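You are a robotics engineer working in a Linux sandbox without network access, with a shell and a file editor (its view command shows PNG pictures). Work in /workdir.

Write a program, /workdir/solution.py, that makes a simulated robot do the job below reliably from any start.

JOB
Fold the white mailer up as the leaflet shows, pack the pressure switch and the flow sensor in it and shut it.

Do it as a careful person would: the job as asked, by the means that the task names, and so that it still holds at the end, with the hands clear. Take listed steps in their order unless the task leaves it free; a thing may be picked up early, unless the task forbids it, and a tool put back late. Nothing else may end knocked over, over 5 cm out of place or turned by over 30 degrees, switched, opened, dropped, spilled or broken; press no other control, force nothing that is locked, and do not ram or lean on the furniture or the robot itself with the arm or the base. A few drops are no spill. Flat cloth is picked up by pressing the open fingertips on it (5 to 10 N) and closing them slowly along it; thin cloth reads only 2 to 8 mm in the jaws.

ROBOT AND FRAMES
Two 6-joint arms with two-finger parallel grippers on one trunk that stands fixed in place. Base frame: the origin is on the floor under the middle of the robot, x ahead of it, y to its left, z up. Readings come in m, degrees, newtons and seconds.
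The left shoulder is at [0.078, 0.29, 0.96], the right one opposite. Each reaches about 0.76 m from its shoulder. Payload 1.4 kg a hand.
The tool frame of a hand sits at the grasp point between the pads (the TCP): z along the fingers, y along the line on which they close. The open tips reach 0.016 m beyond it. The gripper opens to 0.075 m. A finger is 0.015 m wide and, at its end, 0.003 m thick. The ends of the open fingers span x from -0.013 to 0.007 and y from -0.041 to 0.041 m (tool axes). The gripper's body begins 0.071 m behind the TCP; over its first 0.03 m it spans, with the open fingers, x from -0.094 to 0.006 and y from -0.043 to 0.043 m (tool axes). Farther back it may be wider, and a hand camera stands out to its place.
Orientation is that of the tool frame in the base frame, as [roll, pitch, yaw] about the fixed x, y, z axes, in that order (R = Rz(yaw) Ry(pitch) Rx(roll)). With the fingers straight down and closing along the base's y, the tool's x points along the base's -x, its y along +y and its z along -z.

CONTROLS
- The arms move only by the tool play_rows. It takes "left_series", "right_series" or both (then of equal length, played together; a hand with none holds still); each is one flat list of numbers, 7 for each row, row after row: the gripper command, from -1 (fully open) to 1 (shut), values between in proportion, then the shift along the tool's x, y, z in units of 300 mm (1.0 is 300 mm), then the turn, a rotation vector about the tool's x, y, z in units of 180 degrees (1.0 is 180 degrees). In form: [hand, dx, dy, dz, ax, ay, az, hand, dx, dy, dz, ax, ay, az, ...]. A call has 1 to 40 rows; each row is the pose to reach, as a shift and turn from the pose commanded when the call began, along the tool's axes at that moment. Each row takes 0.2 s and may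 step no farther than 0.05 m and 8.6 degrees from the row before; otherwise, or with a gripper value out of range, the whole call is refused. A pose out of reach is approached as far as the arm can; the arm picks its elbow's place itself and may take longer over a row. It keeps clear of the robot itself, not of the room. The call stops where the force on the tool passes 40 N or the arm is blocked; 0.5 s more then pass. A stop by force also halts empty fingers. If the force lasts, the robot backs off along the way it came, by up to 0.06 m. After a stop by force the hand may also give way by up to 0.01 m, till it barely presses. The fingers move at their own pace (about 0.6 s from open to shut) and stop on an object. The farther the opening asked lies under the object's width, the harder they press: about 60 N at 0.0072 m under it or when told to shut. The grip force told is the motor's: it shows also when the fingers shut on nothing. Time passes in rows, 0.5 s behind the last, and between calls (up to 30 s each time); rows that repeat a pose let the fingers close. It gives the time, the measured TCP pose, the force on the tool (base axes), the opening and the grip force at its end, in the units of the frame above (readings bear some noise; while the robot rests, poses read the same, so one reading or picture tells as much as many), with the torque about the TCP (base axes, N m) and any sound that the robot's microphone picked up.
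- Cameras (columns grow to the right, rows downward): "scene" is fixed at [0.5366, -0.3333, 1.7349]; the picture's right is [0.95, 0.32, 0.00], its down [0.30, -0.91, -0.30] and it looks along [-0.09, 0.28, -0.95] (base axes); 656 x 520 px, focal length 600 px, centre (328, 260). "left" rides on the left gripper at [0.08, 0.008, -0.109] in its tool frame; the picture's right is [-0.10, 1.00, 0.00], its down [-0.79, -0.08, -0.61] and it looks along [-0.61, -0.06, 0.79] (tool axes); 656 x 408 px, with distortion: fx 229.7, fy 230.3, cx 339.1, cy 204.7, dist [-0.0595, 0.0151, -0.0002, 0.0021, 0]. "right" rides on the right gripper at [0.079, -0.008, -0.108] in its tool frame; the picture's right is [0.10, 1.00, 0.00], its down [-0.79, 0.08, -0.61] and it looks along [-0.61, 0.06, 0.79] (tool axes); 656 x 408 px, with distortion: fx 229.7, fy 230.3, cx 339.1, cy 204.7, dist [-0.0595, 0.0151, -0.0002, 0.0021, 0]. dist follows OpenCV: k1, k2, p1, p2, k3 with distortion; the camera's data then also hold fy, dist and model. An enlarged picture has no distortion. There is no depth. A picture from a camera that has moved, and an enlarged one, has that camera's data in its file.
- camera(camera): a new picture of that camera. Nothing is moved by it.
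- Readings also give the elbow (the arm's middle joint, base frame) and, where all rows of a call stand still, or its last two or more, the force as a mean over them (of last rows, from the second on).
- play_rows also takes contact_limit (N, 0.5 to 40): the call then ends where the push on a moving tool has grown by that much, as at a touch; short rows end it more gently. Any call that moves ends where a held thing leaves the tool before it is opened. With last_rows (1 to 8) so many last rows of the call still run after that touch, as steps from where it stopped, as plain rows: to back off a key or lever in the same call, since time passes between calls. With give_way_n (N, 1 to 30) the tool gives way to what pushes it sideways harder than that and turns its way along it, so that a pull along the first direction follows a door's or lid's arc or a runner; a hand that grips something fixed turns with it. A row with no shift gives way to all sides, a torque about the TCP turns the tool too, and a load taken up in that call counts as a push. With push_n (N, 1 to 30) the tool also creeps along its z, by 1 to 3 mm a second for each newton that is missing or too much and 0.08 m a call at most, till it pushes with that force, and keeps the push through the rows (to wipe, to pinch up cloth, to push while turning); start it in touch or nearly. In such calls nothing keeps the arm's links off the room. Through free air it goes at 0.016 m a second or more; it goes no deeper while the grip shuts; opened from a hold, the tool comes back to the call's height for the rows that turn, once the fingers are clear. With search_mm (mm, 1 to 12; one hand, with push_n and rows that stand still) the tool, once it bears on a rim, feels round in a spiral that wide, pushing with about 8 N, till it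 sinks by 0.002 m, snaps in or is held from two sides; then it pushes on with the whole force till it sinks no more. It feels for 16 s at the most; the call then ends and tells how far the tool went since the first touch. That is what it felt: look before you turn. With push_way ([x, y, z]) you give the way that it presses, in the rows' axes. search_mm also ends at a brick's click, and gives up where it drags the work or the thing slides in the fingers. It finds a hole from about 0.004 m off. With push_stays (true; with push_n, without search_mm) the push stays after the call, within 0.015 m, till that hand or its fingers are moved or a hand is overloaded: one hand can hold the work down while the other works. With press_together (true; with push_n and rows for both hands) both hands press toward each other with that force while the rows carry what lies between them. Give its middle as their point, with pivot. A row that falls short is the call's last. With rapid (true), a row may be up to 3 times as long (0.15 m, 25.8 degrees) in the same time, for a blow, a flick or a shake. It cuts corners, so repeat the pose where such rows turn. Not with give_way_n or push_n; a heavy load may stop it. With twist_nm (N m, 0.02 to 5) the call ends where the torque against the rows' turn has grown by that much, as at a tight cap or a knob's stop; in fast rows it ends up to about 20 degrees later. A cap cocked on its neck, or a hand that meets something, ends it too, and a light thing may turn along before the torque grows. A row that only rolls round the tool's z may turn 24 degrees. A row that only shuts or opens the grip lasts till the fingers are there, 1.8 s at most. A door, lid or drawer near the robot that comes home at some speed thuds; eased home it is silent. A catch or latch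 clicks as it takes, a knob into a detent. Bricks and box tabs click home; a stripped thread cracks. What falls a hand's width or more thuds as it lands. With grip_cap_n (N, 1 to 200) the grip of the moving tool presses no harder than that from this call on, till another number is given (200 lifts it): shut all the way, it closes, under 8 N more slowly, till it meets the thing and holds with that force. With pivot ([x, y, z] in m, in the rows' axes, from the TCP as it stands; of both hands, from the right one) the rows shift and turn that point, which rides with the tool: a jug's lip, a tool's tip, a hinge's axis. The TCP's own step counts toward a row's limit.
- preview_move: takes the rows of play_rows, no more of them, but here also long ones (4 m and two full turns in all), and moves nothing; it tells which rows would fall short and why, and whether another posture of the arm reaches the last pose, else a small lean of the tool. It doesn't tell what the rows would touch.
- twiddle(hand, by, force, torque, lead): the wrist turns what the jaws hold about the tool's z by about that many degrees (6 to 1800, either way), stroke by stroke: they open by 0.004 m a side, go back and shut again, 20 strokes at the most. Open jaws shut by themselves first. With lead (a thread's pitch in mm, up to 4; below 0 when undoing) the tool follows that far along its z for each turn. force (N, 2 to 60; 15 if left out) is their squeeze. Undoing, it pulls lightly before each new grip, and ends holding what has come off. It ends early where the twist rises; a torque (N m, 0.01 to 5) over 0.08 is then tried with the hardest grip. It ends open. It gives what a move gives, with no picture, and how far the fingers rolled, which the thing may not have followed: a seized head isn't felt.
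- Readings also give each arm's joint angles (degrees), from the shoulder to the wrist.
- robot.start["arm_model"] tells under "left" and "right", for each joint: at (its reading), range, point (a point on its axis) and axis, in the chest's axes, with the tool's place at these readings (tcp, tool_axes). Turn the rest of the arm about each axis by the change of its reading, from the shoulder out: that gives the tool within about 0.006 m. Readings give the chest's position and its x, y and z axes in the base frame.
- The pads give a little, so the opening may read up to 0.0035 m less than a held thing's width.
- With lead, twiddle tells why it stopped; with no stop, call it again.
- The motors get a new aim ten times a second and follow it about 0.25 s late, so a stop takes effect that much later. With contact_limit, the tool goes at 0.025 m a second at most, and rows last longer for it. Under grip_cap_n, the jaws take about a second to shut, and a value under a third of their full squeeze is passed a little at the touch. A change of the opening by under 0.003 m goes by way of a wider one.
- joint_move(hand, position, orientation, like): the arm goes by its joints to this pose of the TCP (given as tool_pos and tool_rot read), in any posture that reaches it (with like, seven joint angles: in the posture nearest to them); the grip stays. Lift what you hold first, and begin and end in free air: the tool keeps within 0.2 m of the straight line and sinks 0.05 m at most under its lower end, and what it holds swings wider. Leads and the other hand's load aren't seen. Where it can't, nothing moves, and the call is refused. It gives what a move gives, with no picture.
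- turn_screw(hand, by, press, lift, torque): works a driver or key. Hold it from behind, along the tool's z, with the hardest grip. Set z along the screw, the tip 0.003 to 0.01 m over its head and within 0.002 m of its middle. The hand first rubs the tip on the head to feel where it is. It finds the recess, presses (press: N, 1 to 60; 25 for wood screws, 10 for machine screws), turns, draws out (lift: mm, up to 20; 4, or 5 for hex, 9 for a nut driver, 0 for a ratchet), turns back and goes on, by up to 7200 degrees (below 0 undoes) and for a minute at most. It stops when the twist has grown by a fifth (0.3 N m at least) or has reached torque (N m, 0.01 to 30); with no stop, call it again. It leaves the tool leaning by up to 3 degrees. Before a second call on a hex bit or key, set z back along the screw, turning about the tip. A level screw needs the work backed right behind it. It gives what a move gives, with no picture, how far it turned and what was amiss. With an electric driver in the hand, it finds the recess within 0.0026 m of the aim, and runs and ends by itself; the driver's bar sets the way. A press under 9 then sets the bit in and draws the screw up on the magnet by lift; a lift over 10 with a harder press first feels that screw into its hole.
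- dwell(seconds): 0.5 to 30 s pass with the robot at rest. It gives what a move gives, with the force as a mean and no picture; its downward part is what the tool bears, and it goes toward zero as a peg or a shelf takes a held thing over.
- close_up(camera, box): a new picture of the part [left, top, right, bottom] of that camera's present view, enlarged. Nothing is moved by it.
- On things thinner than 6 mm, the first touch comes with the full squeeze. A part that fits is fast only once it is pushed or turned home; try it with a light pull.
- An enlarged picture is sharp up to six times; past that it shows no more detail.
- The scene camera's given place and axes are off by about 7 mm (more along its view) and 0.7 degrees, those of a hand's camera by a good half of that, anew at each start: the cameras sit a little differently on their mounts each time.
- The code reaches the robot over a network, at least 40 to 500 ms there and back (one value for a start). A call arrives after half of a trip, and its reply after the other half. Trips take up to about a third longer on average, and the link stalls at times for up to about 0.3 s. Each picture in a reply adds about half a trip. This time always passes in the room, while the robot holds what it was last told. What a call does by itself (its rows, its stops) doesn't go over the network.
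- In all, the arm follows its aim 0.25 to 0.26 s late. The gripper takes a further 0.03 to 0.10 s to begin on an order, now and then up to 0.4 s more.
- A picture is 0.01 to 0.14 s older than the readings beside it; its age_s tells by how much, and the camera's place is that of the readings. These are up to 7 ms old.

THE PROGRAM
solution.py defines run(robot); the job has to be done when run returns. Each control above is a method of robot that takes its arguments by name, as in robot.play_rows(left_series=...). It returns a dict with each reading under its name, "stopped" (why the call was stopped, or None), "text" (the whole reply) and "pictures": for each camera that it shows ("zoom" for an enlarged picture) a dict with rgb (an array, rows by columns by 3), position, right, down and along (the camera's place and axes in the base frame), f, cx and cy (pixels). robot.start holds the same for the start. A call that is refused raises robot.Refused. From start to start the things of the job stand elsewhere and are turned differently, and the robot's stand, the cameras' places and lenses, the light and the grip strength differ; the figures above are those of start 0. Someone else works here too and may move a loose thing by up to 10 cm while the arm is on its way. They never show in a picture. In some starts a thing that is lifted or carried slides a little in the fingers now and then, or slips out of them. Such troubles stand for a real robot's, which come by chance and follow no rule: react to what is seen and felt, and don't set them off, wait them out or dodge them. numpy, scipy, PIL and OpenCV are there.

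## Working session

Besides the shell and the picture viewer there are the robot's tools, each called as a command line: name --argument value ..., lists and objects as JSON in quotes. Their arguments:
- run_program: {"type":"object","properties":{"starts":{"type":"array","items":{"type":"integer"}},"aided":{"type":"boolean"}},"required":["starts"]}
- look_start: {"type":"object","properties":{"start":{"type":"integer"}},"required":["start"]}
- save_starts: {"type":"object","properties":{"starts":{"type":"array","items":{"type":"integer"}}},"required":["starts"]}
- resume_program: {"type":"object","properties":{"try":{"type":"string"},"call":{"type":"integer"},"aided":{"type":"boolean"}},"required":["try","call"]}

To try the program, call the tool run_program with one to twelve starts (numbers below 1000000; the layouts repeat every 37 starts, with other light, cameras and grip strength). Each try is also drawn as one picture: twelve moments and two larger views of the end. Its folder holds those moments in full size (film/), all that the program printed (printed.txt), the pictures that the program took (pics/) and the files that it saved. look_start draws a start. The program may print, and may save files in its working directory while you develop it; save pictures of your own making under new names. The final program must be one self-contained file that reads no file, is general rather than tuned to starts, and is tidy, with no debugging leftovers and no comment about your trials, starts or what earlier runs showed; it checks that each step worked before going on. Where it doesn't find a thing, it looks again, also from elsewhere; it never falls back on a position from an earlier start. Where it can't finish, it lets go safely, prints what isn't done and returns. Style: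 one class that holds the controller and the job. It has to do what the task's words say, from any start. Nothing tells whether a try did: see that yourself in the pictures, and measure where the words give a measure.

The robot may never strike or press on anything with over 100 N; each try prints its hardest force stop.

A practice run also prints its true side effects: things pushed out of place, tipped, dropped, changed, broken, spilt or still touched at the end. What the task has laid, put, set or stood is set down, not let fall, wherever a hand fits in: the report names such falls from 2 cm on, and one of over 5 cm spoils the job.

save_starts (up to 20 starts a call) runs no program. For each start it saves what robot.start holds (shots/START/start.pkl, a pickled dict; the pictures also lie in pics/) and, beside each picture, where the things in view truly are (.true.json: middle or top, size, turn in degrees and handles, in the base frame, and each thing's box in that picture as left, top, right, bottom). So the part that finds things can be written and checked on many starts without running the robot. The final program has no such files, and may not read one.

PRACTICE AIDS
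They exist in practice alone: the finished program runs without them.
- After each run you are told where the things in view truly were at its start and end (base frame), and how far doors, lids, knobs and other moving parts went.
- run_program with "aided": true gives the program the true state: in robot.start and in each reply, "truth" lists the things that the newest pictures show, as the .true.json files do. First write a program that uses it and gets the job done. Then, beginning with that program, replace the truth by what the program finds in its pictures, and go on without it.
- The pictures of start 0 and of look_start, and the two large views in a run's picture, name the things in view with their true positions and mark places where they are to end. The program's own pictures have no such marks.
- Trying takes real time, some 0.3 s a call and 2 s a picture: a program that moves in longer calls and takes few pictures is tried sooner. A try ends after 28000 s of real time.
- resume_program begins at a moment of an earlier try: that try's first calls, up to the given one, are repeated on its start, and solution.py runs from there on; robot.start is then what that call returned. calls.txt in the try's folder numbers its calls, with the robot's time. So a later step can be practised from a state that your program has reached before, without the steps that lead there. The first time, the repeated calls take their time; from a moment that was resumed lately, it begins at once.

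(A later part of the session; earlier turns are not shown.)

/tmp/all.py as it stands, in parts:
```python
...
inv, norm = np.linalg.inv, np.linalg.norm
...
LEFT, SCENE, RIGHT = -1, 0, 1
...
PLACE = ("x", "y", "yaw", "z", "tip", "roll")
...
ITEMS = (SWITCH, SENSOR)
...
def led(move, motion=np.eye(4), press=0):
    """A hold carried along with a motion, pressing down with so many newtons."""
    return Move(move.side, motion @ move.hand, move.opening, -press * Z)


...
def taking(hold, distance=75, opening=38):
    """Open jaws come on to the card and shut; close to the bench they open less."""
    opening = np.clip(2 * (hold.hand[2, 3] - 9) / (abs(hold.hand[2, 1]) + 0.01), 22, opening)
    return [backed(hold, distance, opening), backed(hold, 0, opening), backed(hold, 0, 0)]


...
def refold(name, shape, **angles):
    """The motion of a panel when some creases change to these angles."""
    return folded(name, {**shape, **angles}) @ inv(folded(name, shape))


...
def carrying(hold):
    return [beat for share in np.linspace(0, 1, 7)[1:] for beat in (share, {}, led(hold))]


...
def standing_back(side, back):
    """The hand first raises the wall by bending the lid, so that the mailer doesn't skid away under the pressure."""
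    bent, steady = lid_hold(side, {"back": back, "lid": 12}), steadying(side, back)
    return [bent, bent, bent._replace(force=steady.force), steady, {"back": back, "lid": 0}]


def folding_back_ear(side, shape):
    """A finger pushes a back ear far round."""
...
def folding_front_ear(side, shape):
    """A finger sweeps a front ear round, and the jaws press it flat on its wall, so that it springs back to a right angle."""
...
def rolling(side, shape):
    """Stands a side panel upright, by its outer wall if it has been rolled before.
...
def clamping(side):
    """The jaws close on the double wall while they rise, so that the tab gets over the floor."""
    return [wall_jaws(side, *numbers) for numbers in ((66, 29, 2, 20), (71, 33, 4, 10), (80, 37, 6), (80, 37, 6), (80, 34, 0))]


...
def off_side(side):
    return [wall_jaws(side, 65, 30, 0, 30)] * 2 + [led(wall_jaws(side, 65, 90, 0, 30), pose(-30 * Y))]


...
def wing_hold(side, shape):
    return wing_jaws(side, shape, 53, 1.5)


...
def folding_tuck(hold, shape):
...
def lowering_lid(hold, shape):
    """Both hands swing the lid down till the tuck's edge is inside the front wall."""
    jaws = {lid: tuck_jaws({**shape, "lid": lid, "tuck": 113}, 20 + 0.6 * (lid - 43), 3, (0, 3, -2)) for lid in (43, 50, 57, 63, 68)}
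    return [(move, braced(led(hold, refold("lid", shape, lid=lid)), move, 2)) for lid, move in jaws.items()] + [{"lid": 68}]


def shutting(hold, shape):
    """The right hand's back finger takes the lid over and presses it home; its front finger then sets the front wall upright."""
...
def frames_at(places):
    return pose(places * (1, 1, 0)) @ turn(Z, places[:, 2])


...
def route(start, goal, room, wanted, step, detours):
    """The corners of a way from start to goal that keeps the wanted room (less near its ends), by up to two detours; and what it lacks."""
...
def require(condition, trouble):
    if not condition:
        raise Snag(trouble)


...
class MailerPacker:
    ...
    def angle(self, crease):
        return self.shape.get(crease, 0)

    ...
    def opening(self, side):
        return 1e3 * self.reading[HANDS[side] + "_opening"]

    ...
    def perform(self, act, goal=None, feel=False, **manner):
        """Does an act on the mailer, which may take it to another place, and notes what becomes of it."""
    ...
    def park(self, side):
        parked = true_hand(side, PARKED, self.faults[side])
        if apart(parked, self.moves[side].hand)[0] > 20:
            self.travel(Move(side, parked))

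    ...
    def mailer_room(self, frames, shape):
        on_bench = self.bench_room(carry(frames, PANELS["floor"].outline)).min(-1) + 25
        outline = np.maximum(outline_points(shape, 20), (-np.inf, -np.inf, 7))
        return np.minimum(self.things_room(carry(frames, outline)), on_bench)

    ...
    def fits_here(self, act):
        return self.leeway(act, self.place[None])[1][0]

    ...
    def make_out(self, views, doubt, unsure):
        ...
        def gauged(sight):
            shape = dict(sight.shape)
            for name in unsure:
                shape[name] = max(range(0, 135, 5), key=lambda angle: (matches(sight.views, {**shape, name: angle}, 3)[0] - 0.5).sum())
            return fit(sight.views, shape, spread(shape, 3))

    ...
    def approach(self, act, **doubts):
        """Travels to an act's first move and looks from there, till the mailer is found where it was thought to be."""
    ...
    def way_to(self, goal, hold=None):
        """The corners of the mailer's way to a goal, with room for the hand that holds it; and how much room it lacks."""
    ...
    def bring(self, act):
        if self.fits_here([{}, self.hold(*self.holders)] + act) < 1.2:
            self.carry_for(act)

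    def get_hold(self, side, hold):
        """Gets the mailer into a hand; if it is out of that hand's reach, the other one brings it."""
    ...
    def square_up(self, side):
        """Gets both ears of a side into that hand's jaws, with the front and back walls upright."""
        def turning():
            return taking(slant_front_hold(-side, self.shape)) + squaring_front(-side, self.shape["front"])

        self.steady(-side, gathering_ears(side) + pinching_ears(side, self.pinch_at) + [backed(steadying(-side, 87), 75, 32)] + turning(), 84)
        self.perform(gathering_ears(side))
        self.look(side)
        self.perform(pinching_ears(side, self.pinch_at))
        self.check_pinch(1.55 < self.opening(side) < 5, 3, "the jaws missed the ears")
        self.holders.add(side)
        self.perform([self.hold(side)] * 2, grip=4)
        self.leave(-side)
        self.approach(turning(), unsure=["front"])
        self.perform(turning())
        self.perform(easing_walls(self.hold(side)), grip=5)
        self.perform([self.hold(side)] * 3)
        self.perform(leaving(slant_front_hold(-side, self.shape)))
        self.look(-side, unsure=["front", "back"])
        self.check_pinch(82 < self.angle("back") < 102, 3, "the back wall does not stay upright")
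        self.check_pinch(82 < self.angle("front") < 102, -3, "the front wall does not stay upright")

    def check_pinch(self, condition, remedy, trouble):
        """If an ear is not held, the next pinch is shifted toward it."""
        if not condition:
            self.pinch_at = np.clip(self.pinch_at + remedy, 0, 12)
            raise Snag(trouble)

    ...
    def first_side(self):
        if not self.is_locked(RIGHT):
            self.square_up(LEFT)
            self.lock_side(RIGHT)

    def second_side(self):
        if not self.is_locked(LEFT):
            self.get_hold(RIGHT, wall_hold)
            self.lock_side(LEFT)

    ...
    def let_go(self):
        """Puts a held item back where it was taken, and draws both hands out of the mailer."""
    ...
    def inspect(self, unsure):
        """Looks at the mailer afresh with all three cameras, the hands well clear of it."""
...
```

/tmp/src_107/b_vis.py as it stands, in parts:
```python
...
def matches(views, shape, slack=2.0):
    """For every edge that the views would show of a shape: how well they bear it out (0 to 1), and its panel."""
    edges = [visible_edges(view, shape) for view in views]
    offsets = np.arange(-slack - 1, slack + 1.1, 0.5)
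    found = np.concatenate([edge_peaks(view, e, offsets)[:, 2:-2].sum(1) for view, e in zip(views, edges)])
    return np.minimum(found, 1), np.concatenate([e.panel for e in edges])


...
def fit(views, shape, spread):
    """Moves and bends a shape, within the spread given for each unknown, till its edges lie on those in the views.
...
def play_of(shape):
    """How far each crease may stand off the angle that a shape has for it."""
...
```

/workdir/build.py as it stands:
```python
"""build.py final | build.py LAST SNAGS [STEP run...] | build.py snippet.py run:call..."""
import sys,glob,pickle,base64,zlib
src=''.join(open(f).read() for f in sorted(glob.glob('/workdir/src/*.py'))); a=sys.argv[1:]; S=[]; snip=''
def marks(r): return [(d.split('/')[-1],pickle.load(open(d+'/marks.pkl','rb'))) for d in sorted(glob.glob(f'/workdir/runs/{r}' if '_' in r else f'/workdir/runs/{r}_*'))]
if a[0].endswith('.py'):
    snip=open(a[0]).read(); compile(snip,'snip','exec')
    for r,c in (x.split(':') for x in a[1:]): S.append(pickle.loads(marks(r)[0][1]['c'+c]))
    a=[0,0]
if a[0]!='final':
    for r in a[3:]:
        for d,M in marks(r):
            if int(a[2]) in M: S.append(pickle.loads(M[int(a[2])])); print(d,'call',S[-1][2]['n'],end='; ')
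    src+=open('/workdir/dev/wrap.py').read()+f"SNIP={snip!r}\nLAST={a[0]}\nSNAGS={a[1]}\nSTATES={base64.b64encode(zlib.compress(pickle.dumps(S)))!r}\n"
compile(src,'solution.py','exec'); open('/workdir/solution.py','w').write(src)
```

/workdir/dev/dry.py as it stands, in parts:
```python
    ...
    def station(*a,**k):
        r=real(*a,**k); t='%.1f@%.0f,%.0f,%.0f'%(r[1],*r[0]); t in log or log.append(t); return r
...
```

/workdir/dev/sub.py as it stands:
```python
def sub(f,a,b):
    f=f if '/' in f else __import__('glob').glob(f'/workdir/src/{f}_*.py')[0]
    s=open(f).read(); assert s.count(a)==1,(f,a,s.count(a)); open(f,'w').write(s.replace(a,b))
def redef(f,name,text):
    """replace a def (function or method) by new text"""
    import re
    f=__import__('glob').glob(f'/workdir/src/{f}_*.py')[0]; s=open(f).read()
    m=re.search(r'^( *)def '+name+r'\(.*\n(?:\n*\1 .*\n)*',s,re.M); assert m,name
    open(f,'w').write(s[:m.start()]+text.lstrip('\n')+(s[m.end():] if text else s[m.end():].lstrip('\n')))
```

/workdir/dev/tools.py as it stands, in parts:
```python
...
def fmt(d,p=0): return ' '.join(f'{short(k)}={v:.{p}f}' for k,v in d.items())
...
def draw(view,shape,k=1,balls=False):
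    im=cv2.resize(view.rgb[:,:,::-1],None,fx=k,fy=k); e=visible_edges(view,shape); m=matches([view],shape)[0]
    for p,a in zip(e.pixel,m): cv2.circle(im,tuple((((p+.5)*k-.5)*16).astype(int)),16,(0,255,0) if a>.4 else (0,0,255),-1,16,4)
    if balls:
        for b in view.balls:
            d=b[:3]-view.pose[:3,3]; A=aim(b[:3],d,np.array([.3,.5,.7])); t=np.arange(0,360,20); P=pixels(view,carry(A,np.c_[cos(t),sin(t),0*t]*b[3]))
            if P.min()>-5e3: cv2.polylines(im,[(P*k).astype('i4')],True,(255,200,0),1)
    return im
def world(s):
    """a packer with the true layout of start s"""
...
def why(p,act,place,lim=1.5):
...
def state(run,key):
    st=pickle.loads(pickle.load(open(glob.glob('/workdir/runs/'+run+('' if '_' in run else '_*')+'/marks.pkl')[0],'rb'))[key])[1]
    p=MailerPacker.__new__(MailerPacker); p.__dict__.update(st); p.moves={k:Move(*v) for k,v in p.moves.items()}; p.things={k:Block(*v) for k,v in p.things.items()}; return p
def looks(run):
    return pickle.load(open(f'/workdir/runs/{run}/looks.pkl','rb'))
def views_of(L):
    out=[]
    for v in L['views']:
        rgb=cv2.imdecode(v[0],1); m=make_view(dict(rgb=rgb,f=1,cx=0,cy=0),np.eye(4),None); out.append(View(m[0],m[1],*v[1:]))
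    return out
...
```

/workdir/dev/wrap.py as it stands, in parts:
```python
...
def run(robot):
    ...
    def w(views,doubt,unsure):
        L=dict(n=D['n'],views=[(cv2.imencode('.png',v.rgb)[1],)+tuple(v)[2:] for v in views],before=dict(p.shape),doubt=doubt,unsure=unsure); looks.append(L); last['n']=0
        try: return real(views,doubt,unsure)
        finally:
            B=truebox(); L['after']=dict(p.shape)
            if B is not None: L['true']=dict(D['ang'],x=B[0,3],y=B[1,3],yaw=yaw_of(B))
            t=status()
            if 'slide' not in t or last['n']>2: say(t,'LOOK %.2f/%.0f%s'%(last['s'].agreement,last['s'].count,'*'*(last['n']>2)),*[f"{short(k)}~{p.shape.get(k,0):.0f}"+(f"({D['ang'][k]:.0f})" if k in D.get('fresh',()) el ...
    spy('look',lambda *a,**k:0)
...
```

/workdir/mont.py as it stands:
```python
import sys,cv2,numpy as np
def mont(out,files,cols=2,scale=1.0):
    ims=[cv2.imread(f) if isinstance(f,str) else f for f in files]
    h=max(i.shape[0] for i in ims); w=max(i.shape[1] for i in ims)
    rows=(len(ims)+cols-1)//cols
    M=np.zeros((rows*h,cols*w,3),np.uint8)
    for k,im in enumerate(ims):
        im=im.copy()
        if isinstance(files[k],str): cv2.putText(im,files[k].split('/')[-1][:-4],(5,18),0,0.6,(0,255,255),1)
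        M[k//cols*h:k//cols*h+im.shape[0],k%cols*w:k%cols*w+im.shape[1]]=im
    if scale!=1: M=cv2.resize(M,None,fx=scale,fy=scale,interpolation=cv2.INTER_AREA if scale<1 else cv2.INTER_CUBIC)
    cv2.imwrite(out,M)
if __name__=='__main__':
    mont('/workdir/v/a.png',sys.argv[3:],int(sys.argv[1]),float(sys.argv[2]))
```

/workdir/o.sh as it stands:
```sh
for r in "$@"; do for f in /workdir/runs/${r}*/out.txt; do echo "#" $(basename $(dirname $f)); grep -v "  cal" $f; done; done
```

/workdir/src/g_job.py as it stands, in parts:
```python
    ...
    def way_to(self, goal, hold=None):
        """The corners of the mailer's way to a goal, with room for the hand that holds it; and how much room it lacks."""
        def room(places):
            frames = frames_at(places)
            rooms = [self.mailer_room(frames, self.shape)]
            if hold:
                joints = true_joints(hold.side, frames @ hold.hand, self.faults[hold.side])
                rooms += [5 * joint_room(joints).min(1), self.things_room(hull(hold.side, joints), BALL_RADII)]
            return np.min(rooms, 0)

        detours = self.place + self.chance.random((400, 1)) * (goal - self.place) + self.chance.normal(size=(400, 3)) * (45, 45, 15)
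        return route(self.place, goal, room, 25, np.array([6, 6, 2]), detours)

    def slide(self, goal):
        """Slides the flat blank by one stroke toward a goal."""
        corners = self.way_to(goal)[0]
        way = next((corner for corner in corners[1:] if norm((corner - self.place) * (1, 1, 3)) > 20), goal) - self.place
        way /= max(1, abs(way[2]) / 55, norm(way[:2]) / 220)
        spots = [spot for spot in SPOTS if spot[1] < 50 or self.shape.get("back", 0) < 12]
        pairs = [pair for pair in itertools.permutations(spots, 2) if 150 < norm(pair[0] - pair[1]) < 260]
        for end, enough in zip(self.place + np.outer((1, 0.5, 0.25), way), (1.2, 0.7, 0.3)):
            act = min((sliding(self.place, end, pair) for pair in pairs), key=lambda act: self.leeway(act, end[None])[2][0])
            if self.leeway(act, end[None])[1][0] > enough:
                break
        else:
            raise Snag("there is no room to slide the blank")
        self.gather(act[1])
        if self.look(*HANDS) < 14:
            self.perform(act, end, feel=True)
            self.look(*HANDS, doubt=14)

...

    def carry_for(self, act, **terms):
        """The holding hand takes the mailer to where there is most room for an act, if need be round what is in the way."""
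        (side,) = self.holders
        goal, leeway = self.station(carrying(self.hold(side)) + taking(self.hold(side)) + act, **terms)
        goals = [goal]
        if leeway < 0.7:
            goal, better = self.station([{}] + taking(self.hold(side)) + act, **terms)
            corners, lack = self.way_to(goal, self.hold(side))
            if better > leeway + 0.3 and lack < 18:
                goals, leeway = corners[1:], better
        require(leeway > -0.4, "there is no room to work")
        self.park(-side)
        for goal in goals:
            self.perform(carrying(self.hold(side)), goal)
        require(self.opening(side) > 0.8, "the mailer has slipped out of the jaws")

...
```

```bash
cd /workdir; cat > /tmp/e.py <<'E'
exec(open('dev/sub.py').read())
redef('g','way_to','')
sub('g','''        corners = self.way_to(goal)[0]
''','''        detours = self.place + self.chance.random((400, 1)) * (goal - self.place) + self.chance.normal(size=(400, 3)) * (45, 45, 15)
        corners, _ = route(self.place, goal, lambda places: self.mailer_room(frames_at(places), self.shape), 25, np.array([6, 6, 2]), detours)
''')
redef('g','carry_for','''
    def carry_to(self, goal):
        (side,) = self.holders
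        self.park(-side)
        self.perform(carrying(self.hold(side)), goal)
        require(self.opening(side) > 0.8, "the mailer has slipped out of the jaws")

    def carry_for(self, act, **terms):
        """The holding hand takes the mailer to where there is most room for an act; if the way is barred, first into the open."""
        hold = self.hold(*self.holders)
        goal, leeway = self.station(carrying(hold) + taking(hold) + act, **terms)
        if leeway < 0.7:
            best, at_best = self.station([{}] + taking(hold) + act, **terms)
            if at_best > leeway + 0.5:
                self.carry_to(self.station(carrying(hold), drawback=lambda places: norm((places - best) * (1, 1, 2), axis=1) / 150)[0])
                goal, leeway = self.station(carrying(hold) + taking(hold) + act, **terms)
        require(leeway > -0.9, "there is no room to work")
        self.carry_to(goal)
''')
E
python3 /tmp/e.py; cat > /tmp/t.py <<'E'
exec(open('/workdir/dev/tools.py').read())
p=state('125_start56','c174'); a=standing_back(LEFT,80)+folding_back_ear(RIGHT,{"back":80})+folding_front_ear(RIGHT,p.shape); h=p.hold(LEFT)
def to(g): print(g,p.mailer_room(frames_at(np.linspace(p.place,g,20)),p.shape).min()); p.shape.update(zip(PLACE,g))
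p.carry_to=to; p.carry_for(a); print(p.fits_here(a))
E
python3 /tmp/t.py; cat > x.py <<'E'
def spoil(side):
    p.perform(rolling(side,p.shape)+clamping(side)[:2]+off_side(side)); p.shape.update(zip(itertools.product(("outer", "top", "inner"), [side]), (45,48,50)))
spoil(RIGHT)
p.let_go(); p.inspect(["front","back",("inner",RIGHT)]); p.first_side()
p.get_hold(RIGHT,wall_hold); p.bring(rolling(LEFT,p.shape)); p.perform([led(p.hold(RIGHT), press=8)]); p.approach(rolling(LEFT,p.shape)); spoil(LEFT)
p.let_go(); p.inspect([("inner",LEFT)]); p.second_side()
E
sed -i "s/for k in NAMES if k\[0\] not in('top','inner') and not/for k in NAMES if (k[0] not in('top','inner') or k in unsure) and not/" dev/wrap.py; python3 build.py x.py 125_start59:204; (python3 dev/dry.py 13 4 9 11 17 19 25 27 32 33 > /tmp/dry.txt 2>&1 &)
```

```text
[360. 232. -30.] 1.2480262985121726
[320. 136. -62.] 38.64394616878861
2.7766622557949567
```

resume_program --try "125_start59" --call 204 --aided true

```text
start 59: the program ran to its end; ended at 585 s after 42 calls; force stops 0; side effects: mailer left front ear is still touched; mailer left back ear is still touched; picture: runs/128_start59/film.png
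truly, at the start (base frame, m): white mailer middle [0.305, 0.089, 0.741], turned -16.0 degrees; pressure switch middle [0.557, -0.231, 0.754], turned 11.0 degrees; white mailer inside top [0.306, 0.093, 0.743], turned -16.0 degrees; flow sensor middle [0.548, -0.142, 0.754], turned 1.0 degrees; white mailer back wall middle [0.326, 0.165, 0.741], turned to -0.0 degrees (shut 90.0, open 0.0); white mailer right back ear middle [0.424, 0.136, 0.741], turned to 0.0 degrees (shut 90.0, open 0.0); white mailer lid middle [0.347, 0.24, 0.741], turned to -0.0 degrees (shut 90.0, open 0.0); white mailer right lid wing middle [0.436, 0.215, 0.741], turned to 0.0 degrees (shut 90.0, open 0.0); white mailer right outer wall middle [0.411, 0.059, 0.741], turned to -0.0 degrees (shut 90.0, open 0.0); white mailer left back ear middle [0.227, 0.192, 0.741], turned to 0.0 degrees (shut 90.0, open 0.0); white mailer left lid wing middle [0.259, 0.265, 0.741], turned to 0.0 degrees (shut 90.0, open 0.0); white mailer right wall top middle [0.441, 0.051, 0.741], turned to -0.0 degrees (shut 90.0, open 0.0); white mailer tuck flap middle [0.367, 0.311, 0.741], turned to -0.0 degrees (shut 90.0, open 0.0); white mailer left outer wall middle [0.198, 0.119, 0.741], turned to -0.0 degrees (shut 90.0, open 0.0); white mailer front wall middle [0.283, 0.013, 0.741], turned to 0.0 degrees (shut 90.0, open 0.0); white mailer right inner wall middle [0.47, 0.042, 0.741], turned to -0.0 degrees (shut 90.0, open 0.0)
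truly, at the end (base frame, m): white mailer middle [0.439, 0.072, 0.742], turned -111.0 degrees; white mailer left outer wall middle [0.477, 0.17, 0.758], turned to 36.5 degrees (shut 90.0, open 0.0); white mailer left front ear middle [0.44, 0.157, 0.768], turned to 89.9 degrees (shut 90.0, open 0.0); white mailer left back ear middle [0.496, 0.136, 0.769], turned to 90.0 degrees (shut 90.0, open 0.0); white mailer left wall top middle [0.486, 0.193, 0.777], turned to 16.1 degrees (shut 90.0, open 0.0); white mailer right inner wall middle [0.402, -0.026, 0.809], turned to 26.8 degrees (shut 90.0, open 0.0); white mailer left inner wall middle [0.492, 0.209, 0.802], turned to 1.2 degrees (shut 90.0, open 0.0); white mailer right front ear middle [0.383, 0.007, 0.768], turned to 87.4 degrees (shut 90.0, open 0.0); white mailer right wall top middle [0.396, -0.041, 0.784], turned to 53.7 degrees (shut 90.0, open 0.0); white mailer front wall middle [0.391, 0.09, 0.769], turned to 88.8 degrees (shut 90.0, open 0.0); white mailer back wall middle [0.488, 0.053, 0.77], turned to 88.0 degrees (shut 90.0, open 0.0); white mailer right outer wall middle [0.403, -0.024, 0.761], turned to 45.6 degrees (shut 90.0, open 0.0); white mailer left lid wing middle [0.528, 0.136, 0.847], turned to -0.2 degrees (shut 90.0, open 0.0); white mailer right lid wing middle [0.462, -0.036, 0.847], turned to -1.3 degrees (shut 90.0, open 0.0); white mailer lid middle [0.495, 0.05, 0.847], turned to -5.3 degrees (shut 90.0, open 0.0); white mailer tuck flap middle [0.503, 0.047, 0.92], turned to 0.3 degrees (shut 90.0, open 0.0)
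truly, parts that move: white mailer back wall turns from 90 (shut) to 0 (open) degrees: -0 at the start, -0 to 91.2 on the way, 88 at the end; white mailer right back ear turns from 90 (shut) to 0 (open) degrees: 0 at the start, 0 to 89.3 on the way, 83.8 at the end; white mailer lid turns from 90 (shut) to 0 (open) degrees: -0 at the start, -8.9 to 5.5 on the way, -5.3 at the end; white mailer right lid wing turns from 90 (shut) to 0 (open) degrees: 0 at the start, -1.6 to 0.2 on the way, -1.3 at the end; white mailer right outer wall turns from 90 (shut) to 0 (open) degrees: -0 at the start, -0 to 88.6 on the way, 45.6 at the end; white mailer left back ear turns from 90 (shut) to 0 (open) degrees: 0 at the start, 0 to 92.2 on the way, 90 at the end; white mailer left lid wing turns from 90 (shut) to 0 (open) degrees: 0 at the start, -0.2 to 0 on the way, -0.2 at the end; white mailer right wall top turns from 90 (shut) to 0 (open) degrees: -0 at the start, -0 to 98 on the way, 53.7 at the end
```

```bash
cd /workdir; sh o.sh 128 | grep -v 'MOVED\|station\|square_up: [LR]' | cut -c1-170; cut -c1-400 /tmp/dry.txt | sed 's/@[-0-9,]*//g'
```

```text
# 128_start59
206 spoil: R(80 -33 90)+1-1+0 o30.1 F1 box(-2, -4, 0, 0) beR=89 outR=58 topR=61 inR=30
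217 inspect: box(-3, -1, 0, 0) front=69 back=64 beL=78 outL=36 beR=79 outR=48 topR=54 inR=27 feL=88 back? LOOK 0.93/1364 outL~41(36) inR~44(27)
220 approach: box(-1, -1, 0, 0) LOOK 0.91/633
221 take: L(-45 -63 29)+1-2+2 o2.2 F2 box(0, -2, 0, 0)
222 carry_to: L(-45 -63 29)+1+5+2 o2.2 F3 box(1, 7, 0, 0) back=62
225 approach: box(1, -3, 1, 0) LOOK 0.90/521 feL~82(88) outL~41(36)
226 take: R(56 108 94)-0-2+1 o2.2 F1
227 leave: L(-44 -100 99)+1+1-1 o32.3 F2 lid=-5
228 steady: R(56 63 109)+1-2-3 o2.2 F7 box(-1, -6, 1, 0) back=80 lid=4
231 approach: box(-1, -1, 0, 0) front? LOOK 0.85/739
234 square_up: box(0, 1, 1, 0) front? LOOK 0.84/471 beL~77(92) outL~41(36) beR~77(87)
237 leave: R(117 63 152)-1+1-1 o32.0 F4
240 approach: box(-2, -1, 0, 0) outR=46 LOOK 0.85/485 lid~-4
246 square_up: box(-2, -2, 0, 0) LOOK 0.80/339 back~123(88) lid~-5 beL~96(90)
246 <module>: L(-80 5 17)+1+2+0 o2.2 F1 R(78 -56 96)-0+0-0 o32.3 F3 SNAG the back wall does not stay upright
== end t=584 cpu=13
4 -0.0 s |1 |2 2.2 2.9 |3 0.9 |4 |5 2.9 2.0 |6 |7 1.7 |8 2.7 |9 3.4 |10 |11 0.8 |12 1.8 0.0 |13 t=510 n=163 pics=77 cpu=46
9 1.1 s s |1 |2 2.3 2.9 |3 2.0 |4 2.6 |5 2.4 |6 |7 1.8 |8 2.9 |9 2.5 |10 |11 0.8 |12 1.7 0.4 0.6 |13 t=506 n=172 pics=79 cpu=53
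17 -0.2 s s |1 |2 2.0 2.9 |3 1.1 |4 1.9 |5 2.8 1.6 |6 |7 1.8 |8 2.9 3.5 |9 3.5 |10 |11 0.8 |12 1.3 0.6 |13 t=522 n=176 pics=79 cpu=53
11 0.9 s s |1 |2 2.3 2.9 |3 2.5 |4 |5 3.3 2.2 |6 |7 1.6 1.7 |8 2.5 3.0 |9 3.8 |10 |11 0.8 |12 1.9 1.2 |13 t=513 n=175 pics=79 cpu=62
25 -0.5 s |1 |2 1.2 3.0 |3 2.1 |4 2.1 |5 2.5 2.7 |6 |7 1.6 |8 2.8 2.6 |9 3.9 |10 |11 0.8 |12 1.3 0.6 0.5 |13 t=497 n=160 pics=73 cpu=49
19 1.0 s s |1 |2 1.7 0.3 |3 -0.3 3.1 0.4 2.1 |4 |5 3.4 2.4 |6 |7 1.5 |8 2.7 2.4 |9 3.5 |10 |11 0.8 |12 1.9 1.5 |13 t=515 n=175 pics=79 cpu=64
27 1.4 s s |1 |2 2.7 |3 1.2 |4 2.2 |5 3.0 1.4 |6 |7 1.6 |8 2.8 |9 3.9 |10 |11 0.8 |12 1.2 0.0 |13 t=520 n=175 pics=81 cpu=56
32 -0.1 s |1 |2 1.8 0.9 |3 1.9 |4 |5 3.7 1.6 |6 |7 1.5 1.7 |8 2.9 3.2 |9 3.6 |10 |11 0.8 |12 1.9 0.8 |13 t=492 n=161 pics=73 cpu=53
33 1.0 s s |1 |2 1.6 2.8 |3 2.7 |4 |5 2.9 2.3 |6 |7 1.7 |8 2.9 3.3 |9 5.4 |10 |11 0.8 |12 1.9 1.3 |13 t=510 n=173 pics=79 cpu=52
```

```bash
cd /workdir; cat > /tmp/t.py <<'E'
exec(open('/workdir/dev/tools.py').read())
l=looks('128_start59')[-1]; V=views_of(l)
s=fit(V,l['before'],{"x": 5, "y": 5, "yaw": 2.5, "z": 1, **play_of(l['before'])}); print(s.agreement,fmt(s.shape))
print([(a,int((matches(s.views,{**s.shape,'back':a},3)[0]-0.5).sum())) for a in [*range(50,135,5),s.shape['back']]])
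for k,v in enumerate(s.views): cv2.imwrite(f'/tmp/l{k}.png',draw(v,s.shape))
E
python3 /tmp/t.py; python3 mont.py 2 0.8 /tmp/l[01].png; sed -n '/^def matches/,/^def play_of/p' src/b_vis.py
```

```text
0.8698155 x=443 y=75 yaw=-110 z=1 back=87 tip=0 front=88 lid=-3 beR=87 feR=87 outR=46 topR=60 inR=21 beL=96 feL=91 outL=36 topL=5 inL=5
[(50, 110), (55, 114), (60, 116), (65, 116), (70, 122), (75, 125), (80, 119), (85, 133), (90, 139), (95, 132), (100, 128), (105, 128), (110, 135), (115, 139), (120, 131), (125, 147), (130, 146), (np.float64(86.90926808610357), 217)]
def matches(views, shape, slack=2.0):
    """For every edge that the views would show of a shape: how well they bear it out (0 to 1), and its panel."""
    edges = [visible_edges(view, shape) for view in views]
    offsets = np.arange(-slack - 1, slack + 1.1, 0.5)
    found = np.concatenate([edge_peaks(view, e, offsets)[:, 2:-2].sum(1) for view, e in zip(views, edges)])
    return np.minimum(found, 1), np.concatenate([e.panel for e in edges])


def best_change(peaks, offsets, slopes, so_far, tries, blurs, creases):
    """The unknowns (in units of their spread) that bring most edges onto peaks, sought from many tries."""
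    rows, unknowns = np.arange(len(slopes)), slopes.shape[1]
    products = (slopes[:, :, None] * slopes[:, None, :]).reshape(-1, unknowns ** 2)
    step, shifted, scan = offsets[1] - offsets[0], slopes @ so_far, np.linspace(-2.5, 2.5, 21)

    def cells(at):
        return np.clip((at - offsets[0]) / step + 0.5, 0, len(offsets) - 1).astype(int)

    for blur in blurs:
        mass, moment = (gaussian_filter1d(p, blur / step, axis=1, mode="constant") * 2.5 * blur / step for p in (peaks, peaks * offsets))
        gain = 0.2 * np.log1p(np.minimum(mass, 1) / 0.25)
        for crease in creases:
            own = np.flatnonzero(np.abs(slopes[:, crease]) > 0.3)
            moves = scan * blur / blurs[0]
            at = (tries @ slopes[own].T - shifted[own])[:, None] + np.outer(moves, slopes[own, crease])
            tries[:, crease] += moves[(gain[own, cells(at)].sum(-1) - 0.5 * (tries[:, crease, None] + moves) ** 2).argmax(1)]
        for _ in range(4):
            at = cells(tries @ slopes.T - shifted)
            near = mass[rows, at]
            weight = 0.2 / (near + 0.25) / blur ** 2
            information = ((weight * near) @ products).reshape(-1, unknowns, unknowns) + np.eye(unknowns)
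            tries = np.linalg.solve(information, ((weight * (moment[rows, at] + near * shifted)) @ slopes)[..., None])[..., 0]
        merit = gain[rows, cells(tries @ slopes.T - shifted)].sum(1) - 0.5 * (tries ** 2).sum(1)
        order = np.argsort(-merit)[:len(tries) // 2 + 1]
        tries, information = np.vstack([tries[order], so_far]), information[order]
    return tries[0], information[0]


def fit(views, shape, spread):
    """Moves and bends a shape, within the spread given for each unknown, till its edges lie on those in the views.

    The first view's camera is taken as it is; the others may shift and turn a little.
    """
    keys, shape, views = list(spread), dict(shape), list(views)
    play = np.array([2, 2, 2, 0.4, 0.4, 0.4])
    so_far = np.zeros(len(keys) + 6 * (len(views) - 1))
    is_place = np.pad([key in PLACE for key in keys], (0, len(so_far) - len(keys)))
    chance = np.random.default_rng(0)

    def swayed(view, six):
        centre = floor_frame(shape)
        return view._replace(pose=centre @ nudge(six * play) @ inv(centre) @ view.pose)

    for count, offsets, blurs in ((200, np.arange(-110., 111), (6, 3, 1.5)), (300, np.arange(-90., 91), (3, 2, 1.4, 1)),
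                                  (0, np.arange(-6, 6.1, 0.5), (1.2, 0.7))):
        moved = [panel_frames({**shape, key: shape.get(key, 0) + 0.01 * spread[key]}) for key in keys]
        peaks, slopes = [], []
        for number, view in enumerate(views):
            edges = visible_edges(view, shape)
            points = on_panels(panel_frames(shape), edges.panel, edges.flat)
            shifted = [pixels(view, on_panels(frames, edges.panel, edges.flat)) for frames in moved]
            shifted += [pixels(swayed(view, 0.01 * six), points) if other == number else edges.pixel
                        for other in range(1, len(views)) for six in np.eye(6)]
            slopes.append(100 * ((np.array(shifted) - edges.pixel) * edges.across).sum(-1).T)
            peaks.append(edge_peaks(view, edges, offsets))
        tries = np.vstack([so_far, is_place * (0.7 * so_far + chance.normal(size=(count, len(so_far))) * chance.uniform(0.3, 1.3, (count, 1)))])
        creases = [keys.index(name) for name in NAMES if name in keys and count]
        best, information = best_change(np.vstack(peaks), offsets, np.vstack(slopes), so_far, tries, blurs, creases)
        change, so_far = best - so_far, best
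        shape.update({key: shape.get(key, 0) + spread[key] * c for key, c in zip(keys, change)})
        views[1:] = [swayed(view, six) for view, six in zip(views[1:], change[len(keys):].reshape(-1, 6))]
    scale = np.array(list(spread.values()))
    covariance = inv(information)[:len(keys), :len(keys)] * np.outer(scale, scale)
    found = matches(views, shape)[0]
    return Sight(shape, views, found.sum() / (len(found) + 10), found.sum(), dict(zip(keys, np.sqrt(np.diag(covariance)))), inv(covariance))


def play_of(shape):
```

View /workdir/v/a.png

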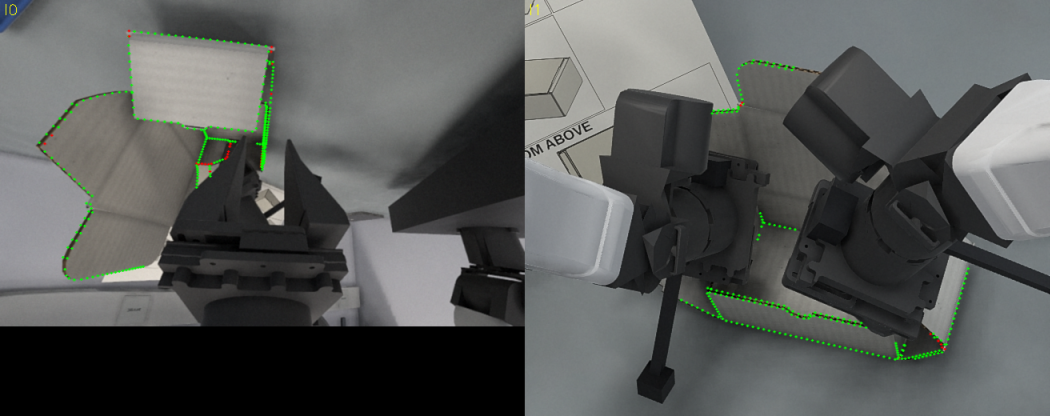

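```bash
cd /workdir; cat > /tmp/e.py <<'E'
exec(open('dev/sub.py').read())
sub('f','''                shape[name] = max(range(0, 135, 5), key=lambda angle: (matches(sight.views, {**shape, name: angle}, 3)[0] - 0.5).sum())
''','''                angles = [shape.get(name, 0), *(range(0, 100, 2) if name in ("front", "back", "lid") else range(0, 130, 4))]
                shape[name] = max(angles, key=lambda angle: (matches(sight.views, {**shape, name: angle}, 3)[0] - 0.5).sum())
''')
sub('g','self.check_pinch(82 < self.angle("back") < 102,','self.check_pinch(self.angle("back") > 82,')
sub('g','self.check_pinch(82 < self.angle("front") < 102,','self.check_pinch(self.angle("front") > 82,')
E
python3 /tmp/e.py; python3 build.py x.py 125_start59:204; cat > /tmp/t.py <<'E'
exec(open('/workdir/dev/tools.py').read())
for s in (4,27,9,17,25,20,0):
    p=world(s); sh=state('125_start41',13).shape; sh.update({'back':91,'lid':41,('wing',1):95,('wing',-1):172,'tuck':46}); p.shape=sh
    for k in ITEMS: p.things.pop(k,None)
    hold=wing_hold(LEFT,sh); A=[sh]+folding_tuck(hold,sh)+lowering_lid(hold,sh)+shutting(led(hold, refold("lid", sh, lid=68)), {**sh,'lid':68})
    g,l=p.station(A); print(s,round(l,1),end=' '); why(p,A,g,1.2)
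    g,l=p.station(taking(hold)+A); print('   with taking',round(l,1),g)
print(len(folding_tuck(hold,sh)),len(lowering_lid(hold,sh)),len(A))
E
python3 /tmp/t.py
```

```text
4 0.2 [460. 124. -86.] {'Lj4-': (0.9, 16), 'Lj5-': (0.1, 22), 'Lj6-': (1.0, 22)}
   with taking 0.0 [460. 136. -82.]
27 0.1 [450. 148. -82.] {'Lj4-': (0.0, 14), 'Lj5-': (0.0, 22), 'Lj6-': (0.6, 22)}
   with taking 0.0 [460. 136. -82.]
9 0.6 [480. 112. -86.] {'Lj4-': (1.2, 16), 'Lj5-': (0.5, 22)}
   with taking 0.6 [480. 112. -86.]
17 0.9 [480. 100. -86.] {'Lj4-': (0.9, 16), 'Lj5-': (0.9, 22)}
   with taking 0.9 [480. 100. -86.]
25 0.5 [ 380.  -32. -106.] {'card': (1.2, 36), 'Lj4-': (0.4, 14), 'Lj5-': (0.9, 22)}
   with taking 0.6 [ 380.  -20. -106.]
20 2.3 [540.  28. -86.] {}
   with taking 2.3 [540.  16. -86.]
0 2.0 [490.   4. -94.] {}
   with taking 2.0 [490. -20. -94.]
9 6 37
```

resume_program --try "125_start59" --call 204 --aided true

```text
start 59: the program ran to its end; ended at 726 s after 92 calls; force stops 0; side effects: mailer right side is still touched; mailer right inner is still touched; picture: runs/129_start59/film.png
truly, at the start (base frame, m): white mailer middle [0.305, 0.089, 0.741], turned -16.0 degrees; pressure switch middle [0.557, -0.231, 0.754], turned 11.0 degrees; white mailer inside top [0.306, 0.093, 0.743], turned -16.0 degrees; flow sensor middle [0.548, -0.142, 0.754], turned 1.0 degrees; white mailer back wall middle [0.326, 0.165, 0.741], turned to -0.0 degrees (shut 90.0, open 0.0); white mailer right back ear middle [0.424, 0.136, 0.741], turned to 0.0 degrees (shut 90.0, open 0.0); white mailer lid middle [0.347, 0.24, 0.741], turned to -0.0 degrees (shut 90.0, open 0.0); white mailer right lid wing middle [0.436, 0.215, 0.741], turned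 to 0.0 degrees (shut 90.0, open 0.0); white mailer right outer wall middle [0.411, 0.059, 0.741], turned to -0.0 degrees (shut 90.0, open 0.0); white mailer left back ear middle [0.227, 0.192, 0.741], turned to 0.0 degrees (shut 90.0, open 0.0); white mailer left lid wing middle [0.259, 0.265, 0.741], turned to 0.0 degrees (shut 90.0, open 0.0); white mailer right wall top middle [0.441, 0.051, 0.741], turned to -0.0 degrees (shut 90.0, open 0.0); white mailer tuck flap middle [0.367, 0.311, 0.741], turned to -0.0 degrees (shut 90.0, open 0.0); white mailer left outer wall middle [0.198, 0.119, 0.741], turned to -0.0 degrees (shut 90.0, open 0.0); white mailer front wall middle [0.283, 0.013, 0.741], turned to 0.0 degrees (shut 90.0, open 0.0); white mailer right inner wall middle [0.47, 0.042, 0.741], turned to -0.0 degrees (shut 90.0, open 0.0)
truly, at the end (base frame, m): white mailer middle [0.436, 0.125, 0.741], turned -89.0 degrees; pressure switch middle [0.557, -0.231, 0.754], turned 11.0 degrees; flow sensor middle [0.548, -0.142, 0.754], turned 1.0 degrees; white mailer right inner wall middle [0.437, 0.048, 0.771], turned to 100.4 degrees (shut 90.0, open 0.0); white mailer right wall top middle [0.437, 0.045, 0.797], turned to 80.0 degrees (shut 90.0, open 0.0); white mailer right outer wall middle [0.437, 0.042, 0.769], turned to 89.8 degrees (shut 90.0, open 0.0); white mailer right front ear middle [0.407, 0.044, 0.768], turned to 89.5 degrees (shut 90.0, open 0.0); white mailer right back ear middle [0.468, 0.046, 0.769], turned to 89.5 degrees (shut 90.0, open 0.0); white mailer left wall top middle [0.434, 0.205, 0.797], turned to 80.0 degrees (shut 90.0, open 0.0); white mailer left front ear middle [0.404, 0.205, 0.768], turned to 89.4 degrees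 (shut 90.0, open 0.0); white mailer left inner wall middle [0.434, 0.202, 0.771], turned to 99.1 degrees (shut 90.0, open 0.0); white mailer left outer wall middle [0.434, 0.209, 0.769], turned to 89.5 degrees (shut 90.0, open 0.0); white mailer front wall middle [0.383, 0.124, 0.769], turned to 88.3 degrees (shut 90.0, open 0.0); white mailer right lid wing middle [0.5, 0.034, 0.846], turned to -1.1 degrees (shut 90.0, open 0.0); white mailer left back ear middle [0.465, 0.206, 0.769], turned to 89.4 degrees (shut 90.0, open 0.0); white mailer left lid wing middle [0.496, 0.218, 0.846], turned to -0.2 degrees (shut 90.0, open 0.0)
truly, parts that move: white mailer back wall turns from 90 (shut) to 0 (open) degrees: -0 at the start, -0 to 91.3 on the way, 86.9 at the end; white mailer right back ear turns from 90 (shut) to 0 (open) degrees: 0 at the start, 0 to 89.8 on the way, 89.5 at the end; white mailer lid turns from 90 (shut) to 0 (open) degrees: -0 at the start, -9.3 to 7 on the way, -5.7 at the end; white mailer right lid wing turns from 90 (shut) to 0 (open) degrees: 0 at the start, -2.2 to 0.2 on the way, -1.1 at the end; white mailer right outer wall turns from 90 (shut) to 0 (open) degrees: -0 at the start, -0 to 90.4 on the way, 89.8 at the end; white mailer left back ear turns from 90 (shut) to 0 (open) degrees: 0 at the start, 0 to 97.1 on the way, 89.4 at the end; white mailer left lid wing turns from 90 (shut) to 0 (open) degrees: 0 at the start, -0.2 to 0 on the way, -0.2 at the end; white mailer right wall top turns from 90 (shut) to 0 (open) degrees: -0 at the start, -0 to 98 on the way, 80 at the end
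```

```bash
cd /workdir; sh o.sh 129 | grep -v 'MOVED\|station\|square_up: [LR]' | cut -c1-150 | tail -n +13
```

```text
236 square_up: box(1, 1, 0, 0) front? LOOK 0.80/453 feL~89(94) beL~85(97) outL~41(37) beR~80(87)
239 leave: R(117 63 152)-0+1+0 o32.0 F2 box(-1, 1, 0, 0)
242 approach: box(-2, -1, 0, 0) outR=46 LOOK 0.86/505 lid~-4
248 square_up: box(-1, -1, 0, 0) LOOK 0.86/456 lid~-4 beL~98(91)
250 carry_to: L(-80 6 17)+4-2-0 o2.2 F3 box(5, -6, 0, 0) lid=-6
251 lock_side: L(-80 6 17)+3-3-1 o2.2 F4 box(4, -7, -1, 1)
254 approach: box(-1, -3, 0, 1) LOOK 0.91/587 beL~97(90)
255 lock_side: R(73 -3 29)-2+0+1 o25.0 F2 box(-4, -5, -1, 0) outR=89 topR=97 inR=57 feR=89
256 lock_side: R(80 -3 33)+1-3-5 o8.6 F18 box(-1, -4, 0, 0) topR=72 inR=108
   ! 257 heard click
257 lock_side: R(80 -3 33)+1-3-6 o9.3 F18 topR=80 inR=100
258 lock_side: R(80 -3 33)-1-1-1 o9.3 F4 box(-1, -4, 0, 1)
259 lock_side: R(80 -33 90)-0-0-2 o30.1 F3 box(-1, -4, 0, 0)
261 carry_to: L(-84 9 17)+2+1+0 o2.2 F2 box(-4, -2, -2, 1)
264 approach: box(-2, -2, 1, 1) LOOK 0.83/357 beL~99(92)
265 take: R(80 3 37)+1+0+2 o8.6 F2 box(-1, -2, 1, 1)
266 leave: L(-80 -41 75)+2+3-0 o32.3 F2 box(-3, -3, 1, 0) beL=80 outL=31 feL=88
267 <module>: R(80 3 37)+1-1-0 o8.6 F7
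270 approach: box(0, -3, 1, 0) beR=89 LOOK 0.91/613 outL~36(32)
272 spoil: L(-80 -33 90)+1+2+1 o29.8 F2 box(1, -2, 0, 0) beL=85 outL=59 topL=62 inL=30 back?
283 inspect: box(-3, -5, 0, 0) beL=83 outL=48 topL=54 inL=28 LOOK 0.86/1265 inL~39(28)
286 approach: box(-2, -3, 0, 0) LOOK 0.87/609
287 take: R(80 3 37)+0-1+1 o8.6 F2
288 lock_side: R(80 3 37)+0-2-1 o8.6 F6 box(-3, -3, 0, 0)
291 approach: box(-1, -4, 0, 0) LOOK 0.91/567
292 lock_side: L(-73 -3 29)+3+0+2 o27.5 F3 box(2, -2, -1, 0) beL=89 outL=89 topL=98 inL=54
293 lock_side: L(-80 -3 33)-2-5-4 o8.6 F22 box(-2, -3, 0, 0) feL=90 topL=70 inL=110 back?
   ! 294 heard click
294 lock_side: L(-80 -3 33)-3-5-6 o9.3 F15 topL=80 inL=100 back?
295 lock_side: L(-80 -3 33)-1-1-2 o9.3 F2 back?
296 lock_side: L(-80 -33 90)+1-0-1 o30.4 F3 back?
== end t=726 cpu=32
```

```bash
cd /workdir; ls; wc -l src/*; cat build.py
```

```text
ana.py
b.sh
build.py
cal1.py
cal2.py
cal3.py
cal4.py
cal5.py
chk.py
clr.py
dev
dry.py
exp
fmap.py
g1.py
geo0.py
lay.py
mk.py
mont.py
o.sh
ovl.py
pics
reach.py
rect.py
runs
shots
show.sh
solution.py
src
st1.py
start0
t1.py
t2.py
t3.py
t4.py
t5.py
v
x.py
   336 src/a_geo.py
   184 src/b_vis.py
   141 src/c_find.py
   458 src/d_acts.py
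    62 src/e_plan.py
   452 src/f_class.py
   526 src/g_job.py
  2159 total
"""build.py final | build.py LAST SNAGS [STEP run...] | build.py snippet.py run:call..."""
import sys,glob,pickle,base64,zlib
src=''.join(open(f).read() for f in sorted(glob.glob('/workdir/src/*.py'))); a=sys.argv[1:]; S=[]; snip=''
def marks(r): return [(d.split('/')[-1],pickle.load(open(d+'/marks.pkl','rb'))) for d in sorted(glob.glob(f'/workdir/runs/{r}' if '_' in r else f'/workdir/runs/{r}_*'))]
if a[0].endswith('.py'):
    snip=open(a[0]).read(); compile(snip,'snip','exec')
    for r,c in (x.split(':') for x in a[1:]): S.append(pickle.loads(marks(r)[0][1]['c'+c]))
    a=[0,0]
if a[0]!='final':
    for r in a[3:]:
        for d,M in marks(r):
            if int(a[2]) in M: S.append(pickle.loads(M[int(a[2])])); print(d,'call',S[-1][2]['n'],end='; ')
    src+=open('/workdir/dev/wrap.py').read()+f"SNIP={snip!r}\nLAST={a[0]}\nSNAGS={a[1]}\nSTATES={base64.b64encode(zlib.compress(pickle.dumps(S)))!r}\n"
compile(src,'solution.py','exec'); open('/workdir/solution.py','w').write(src)
```

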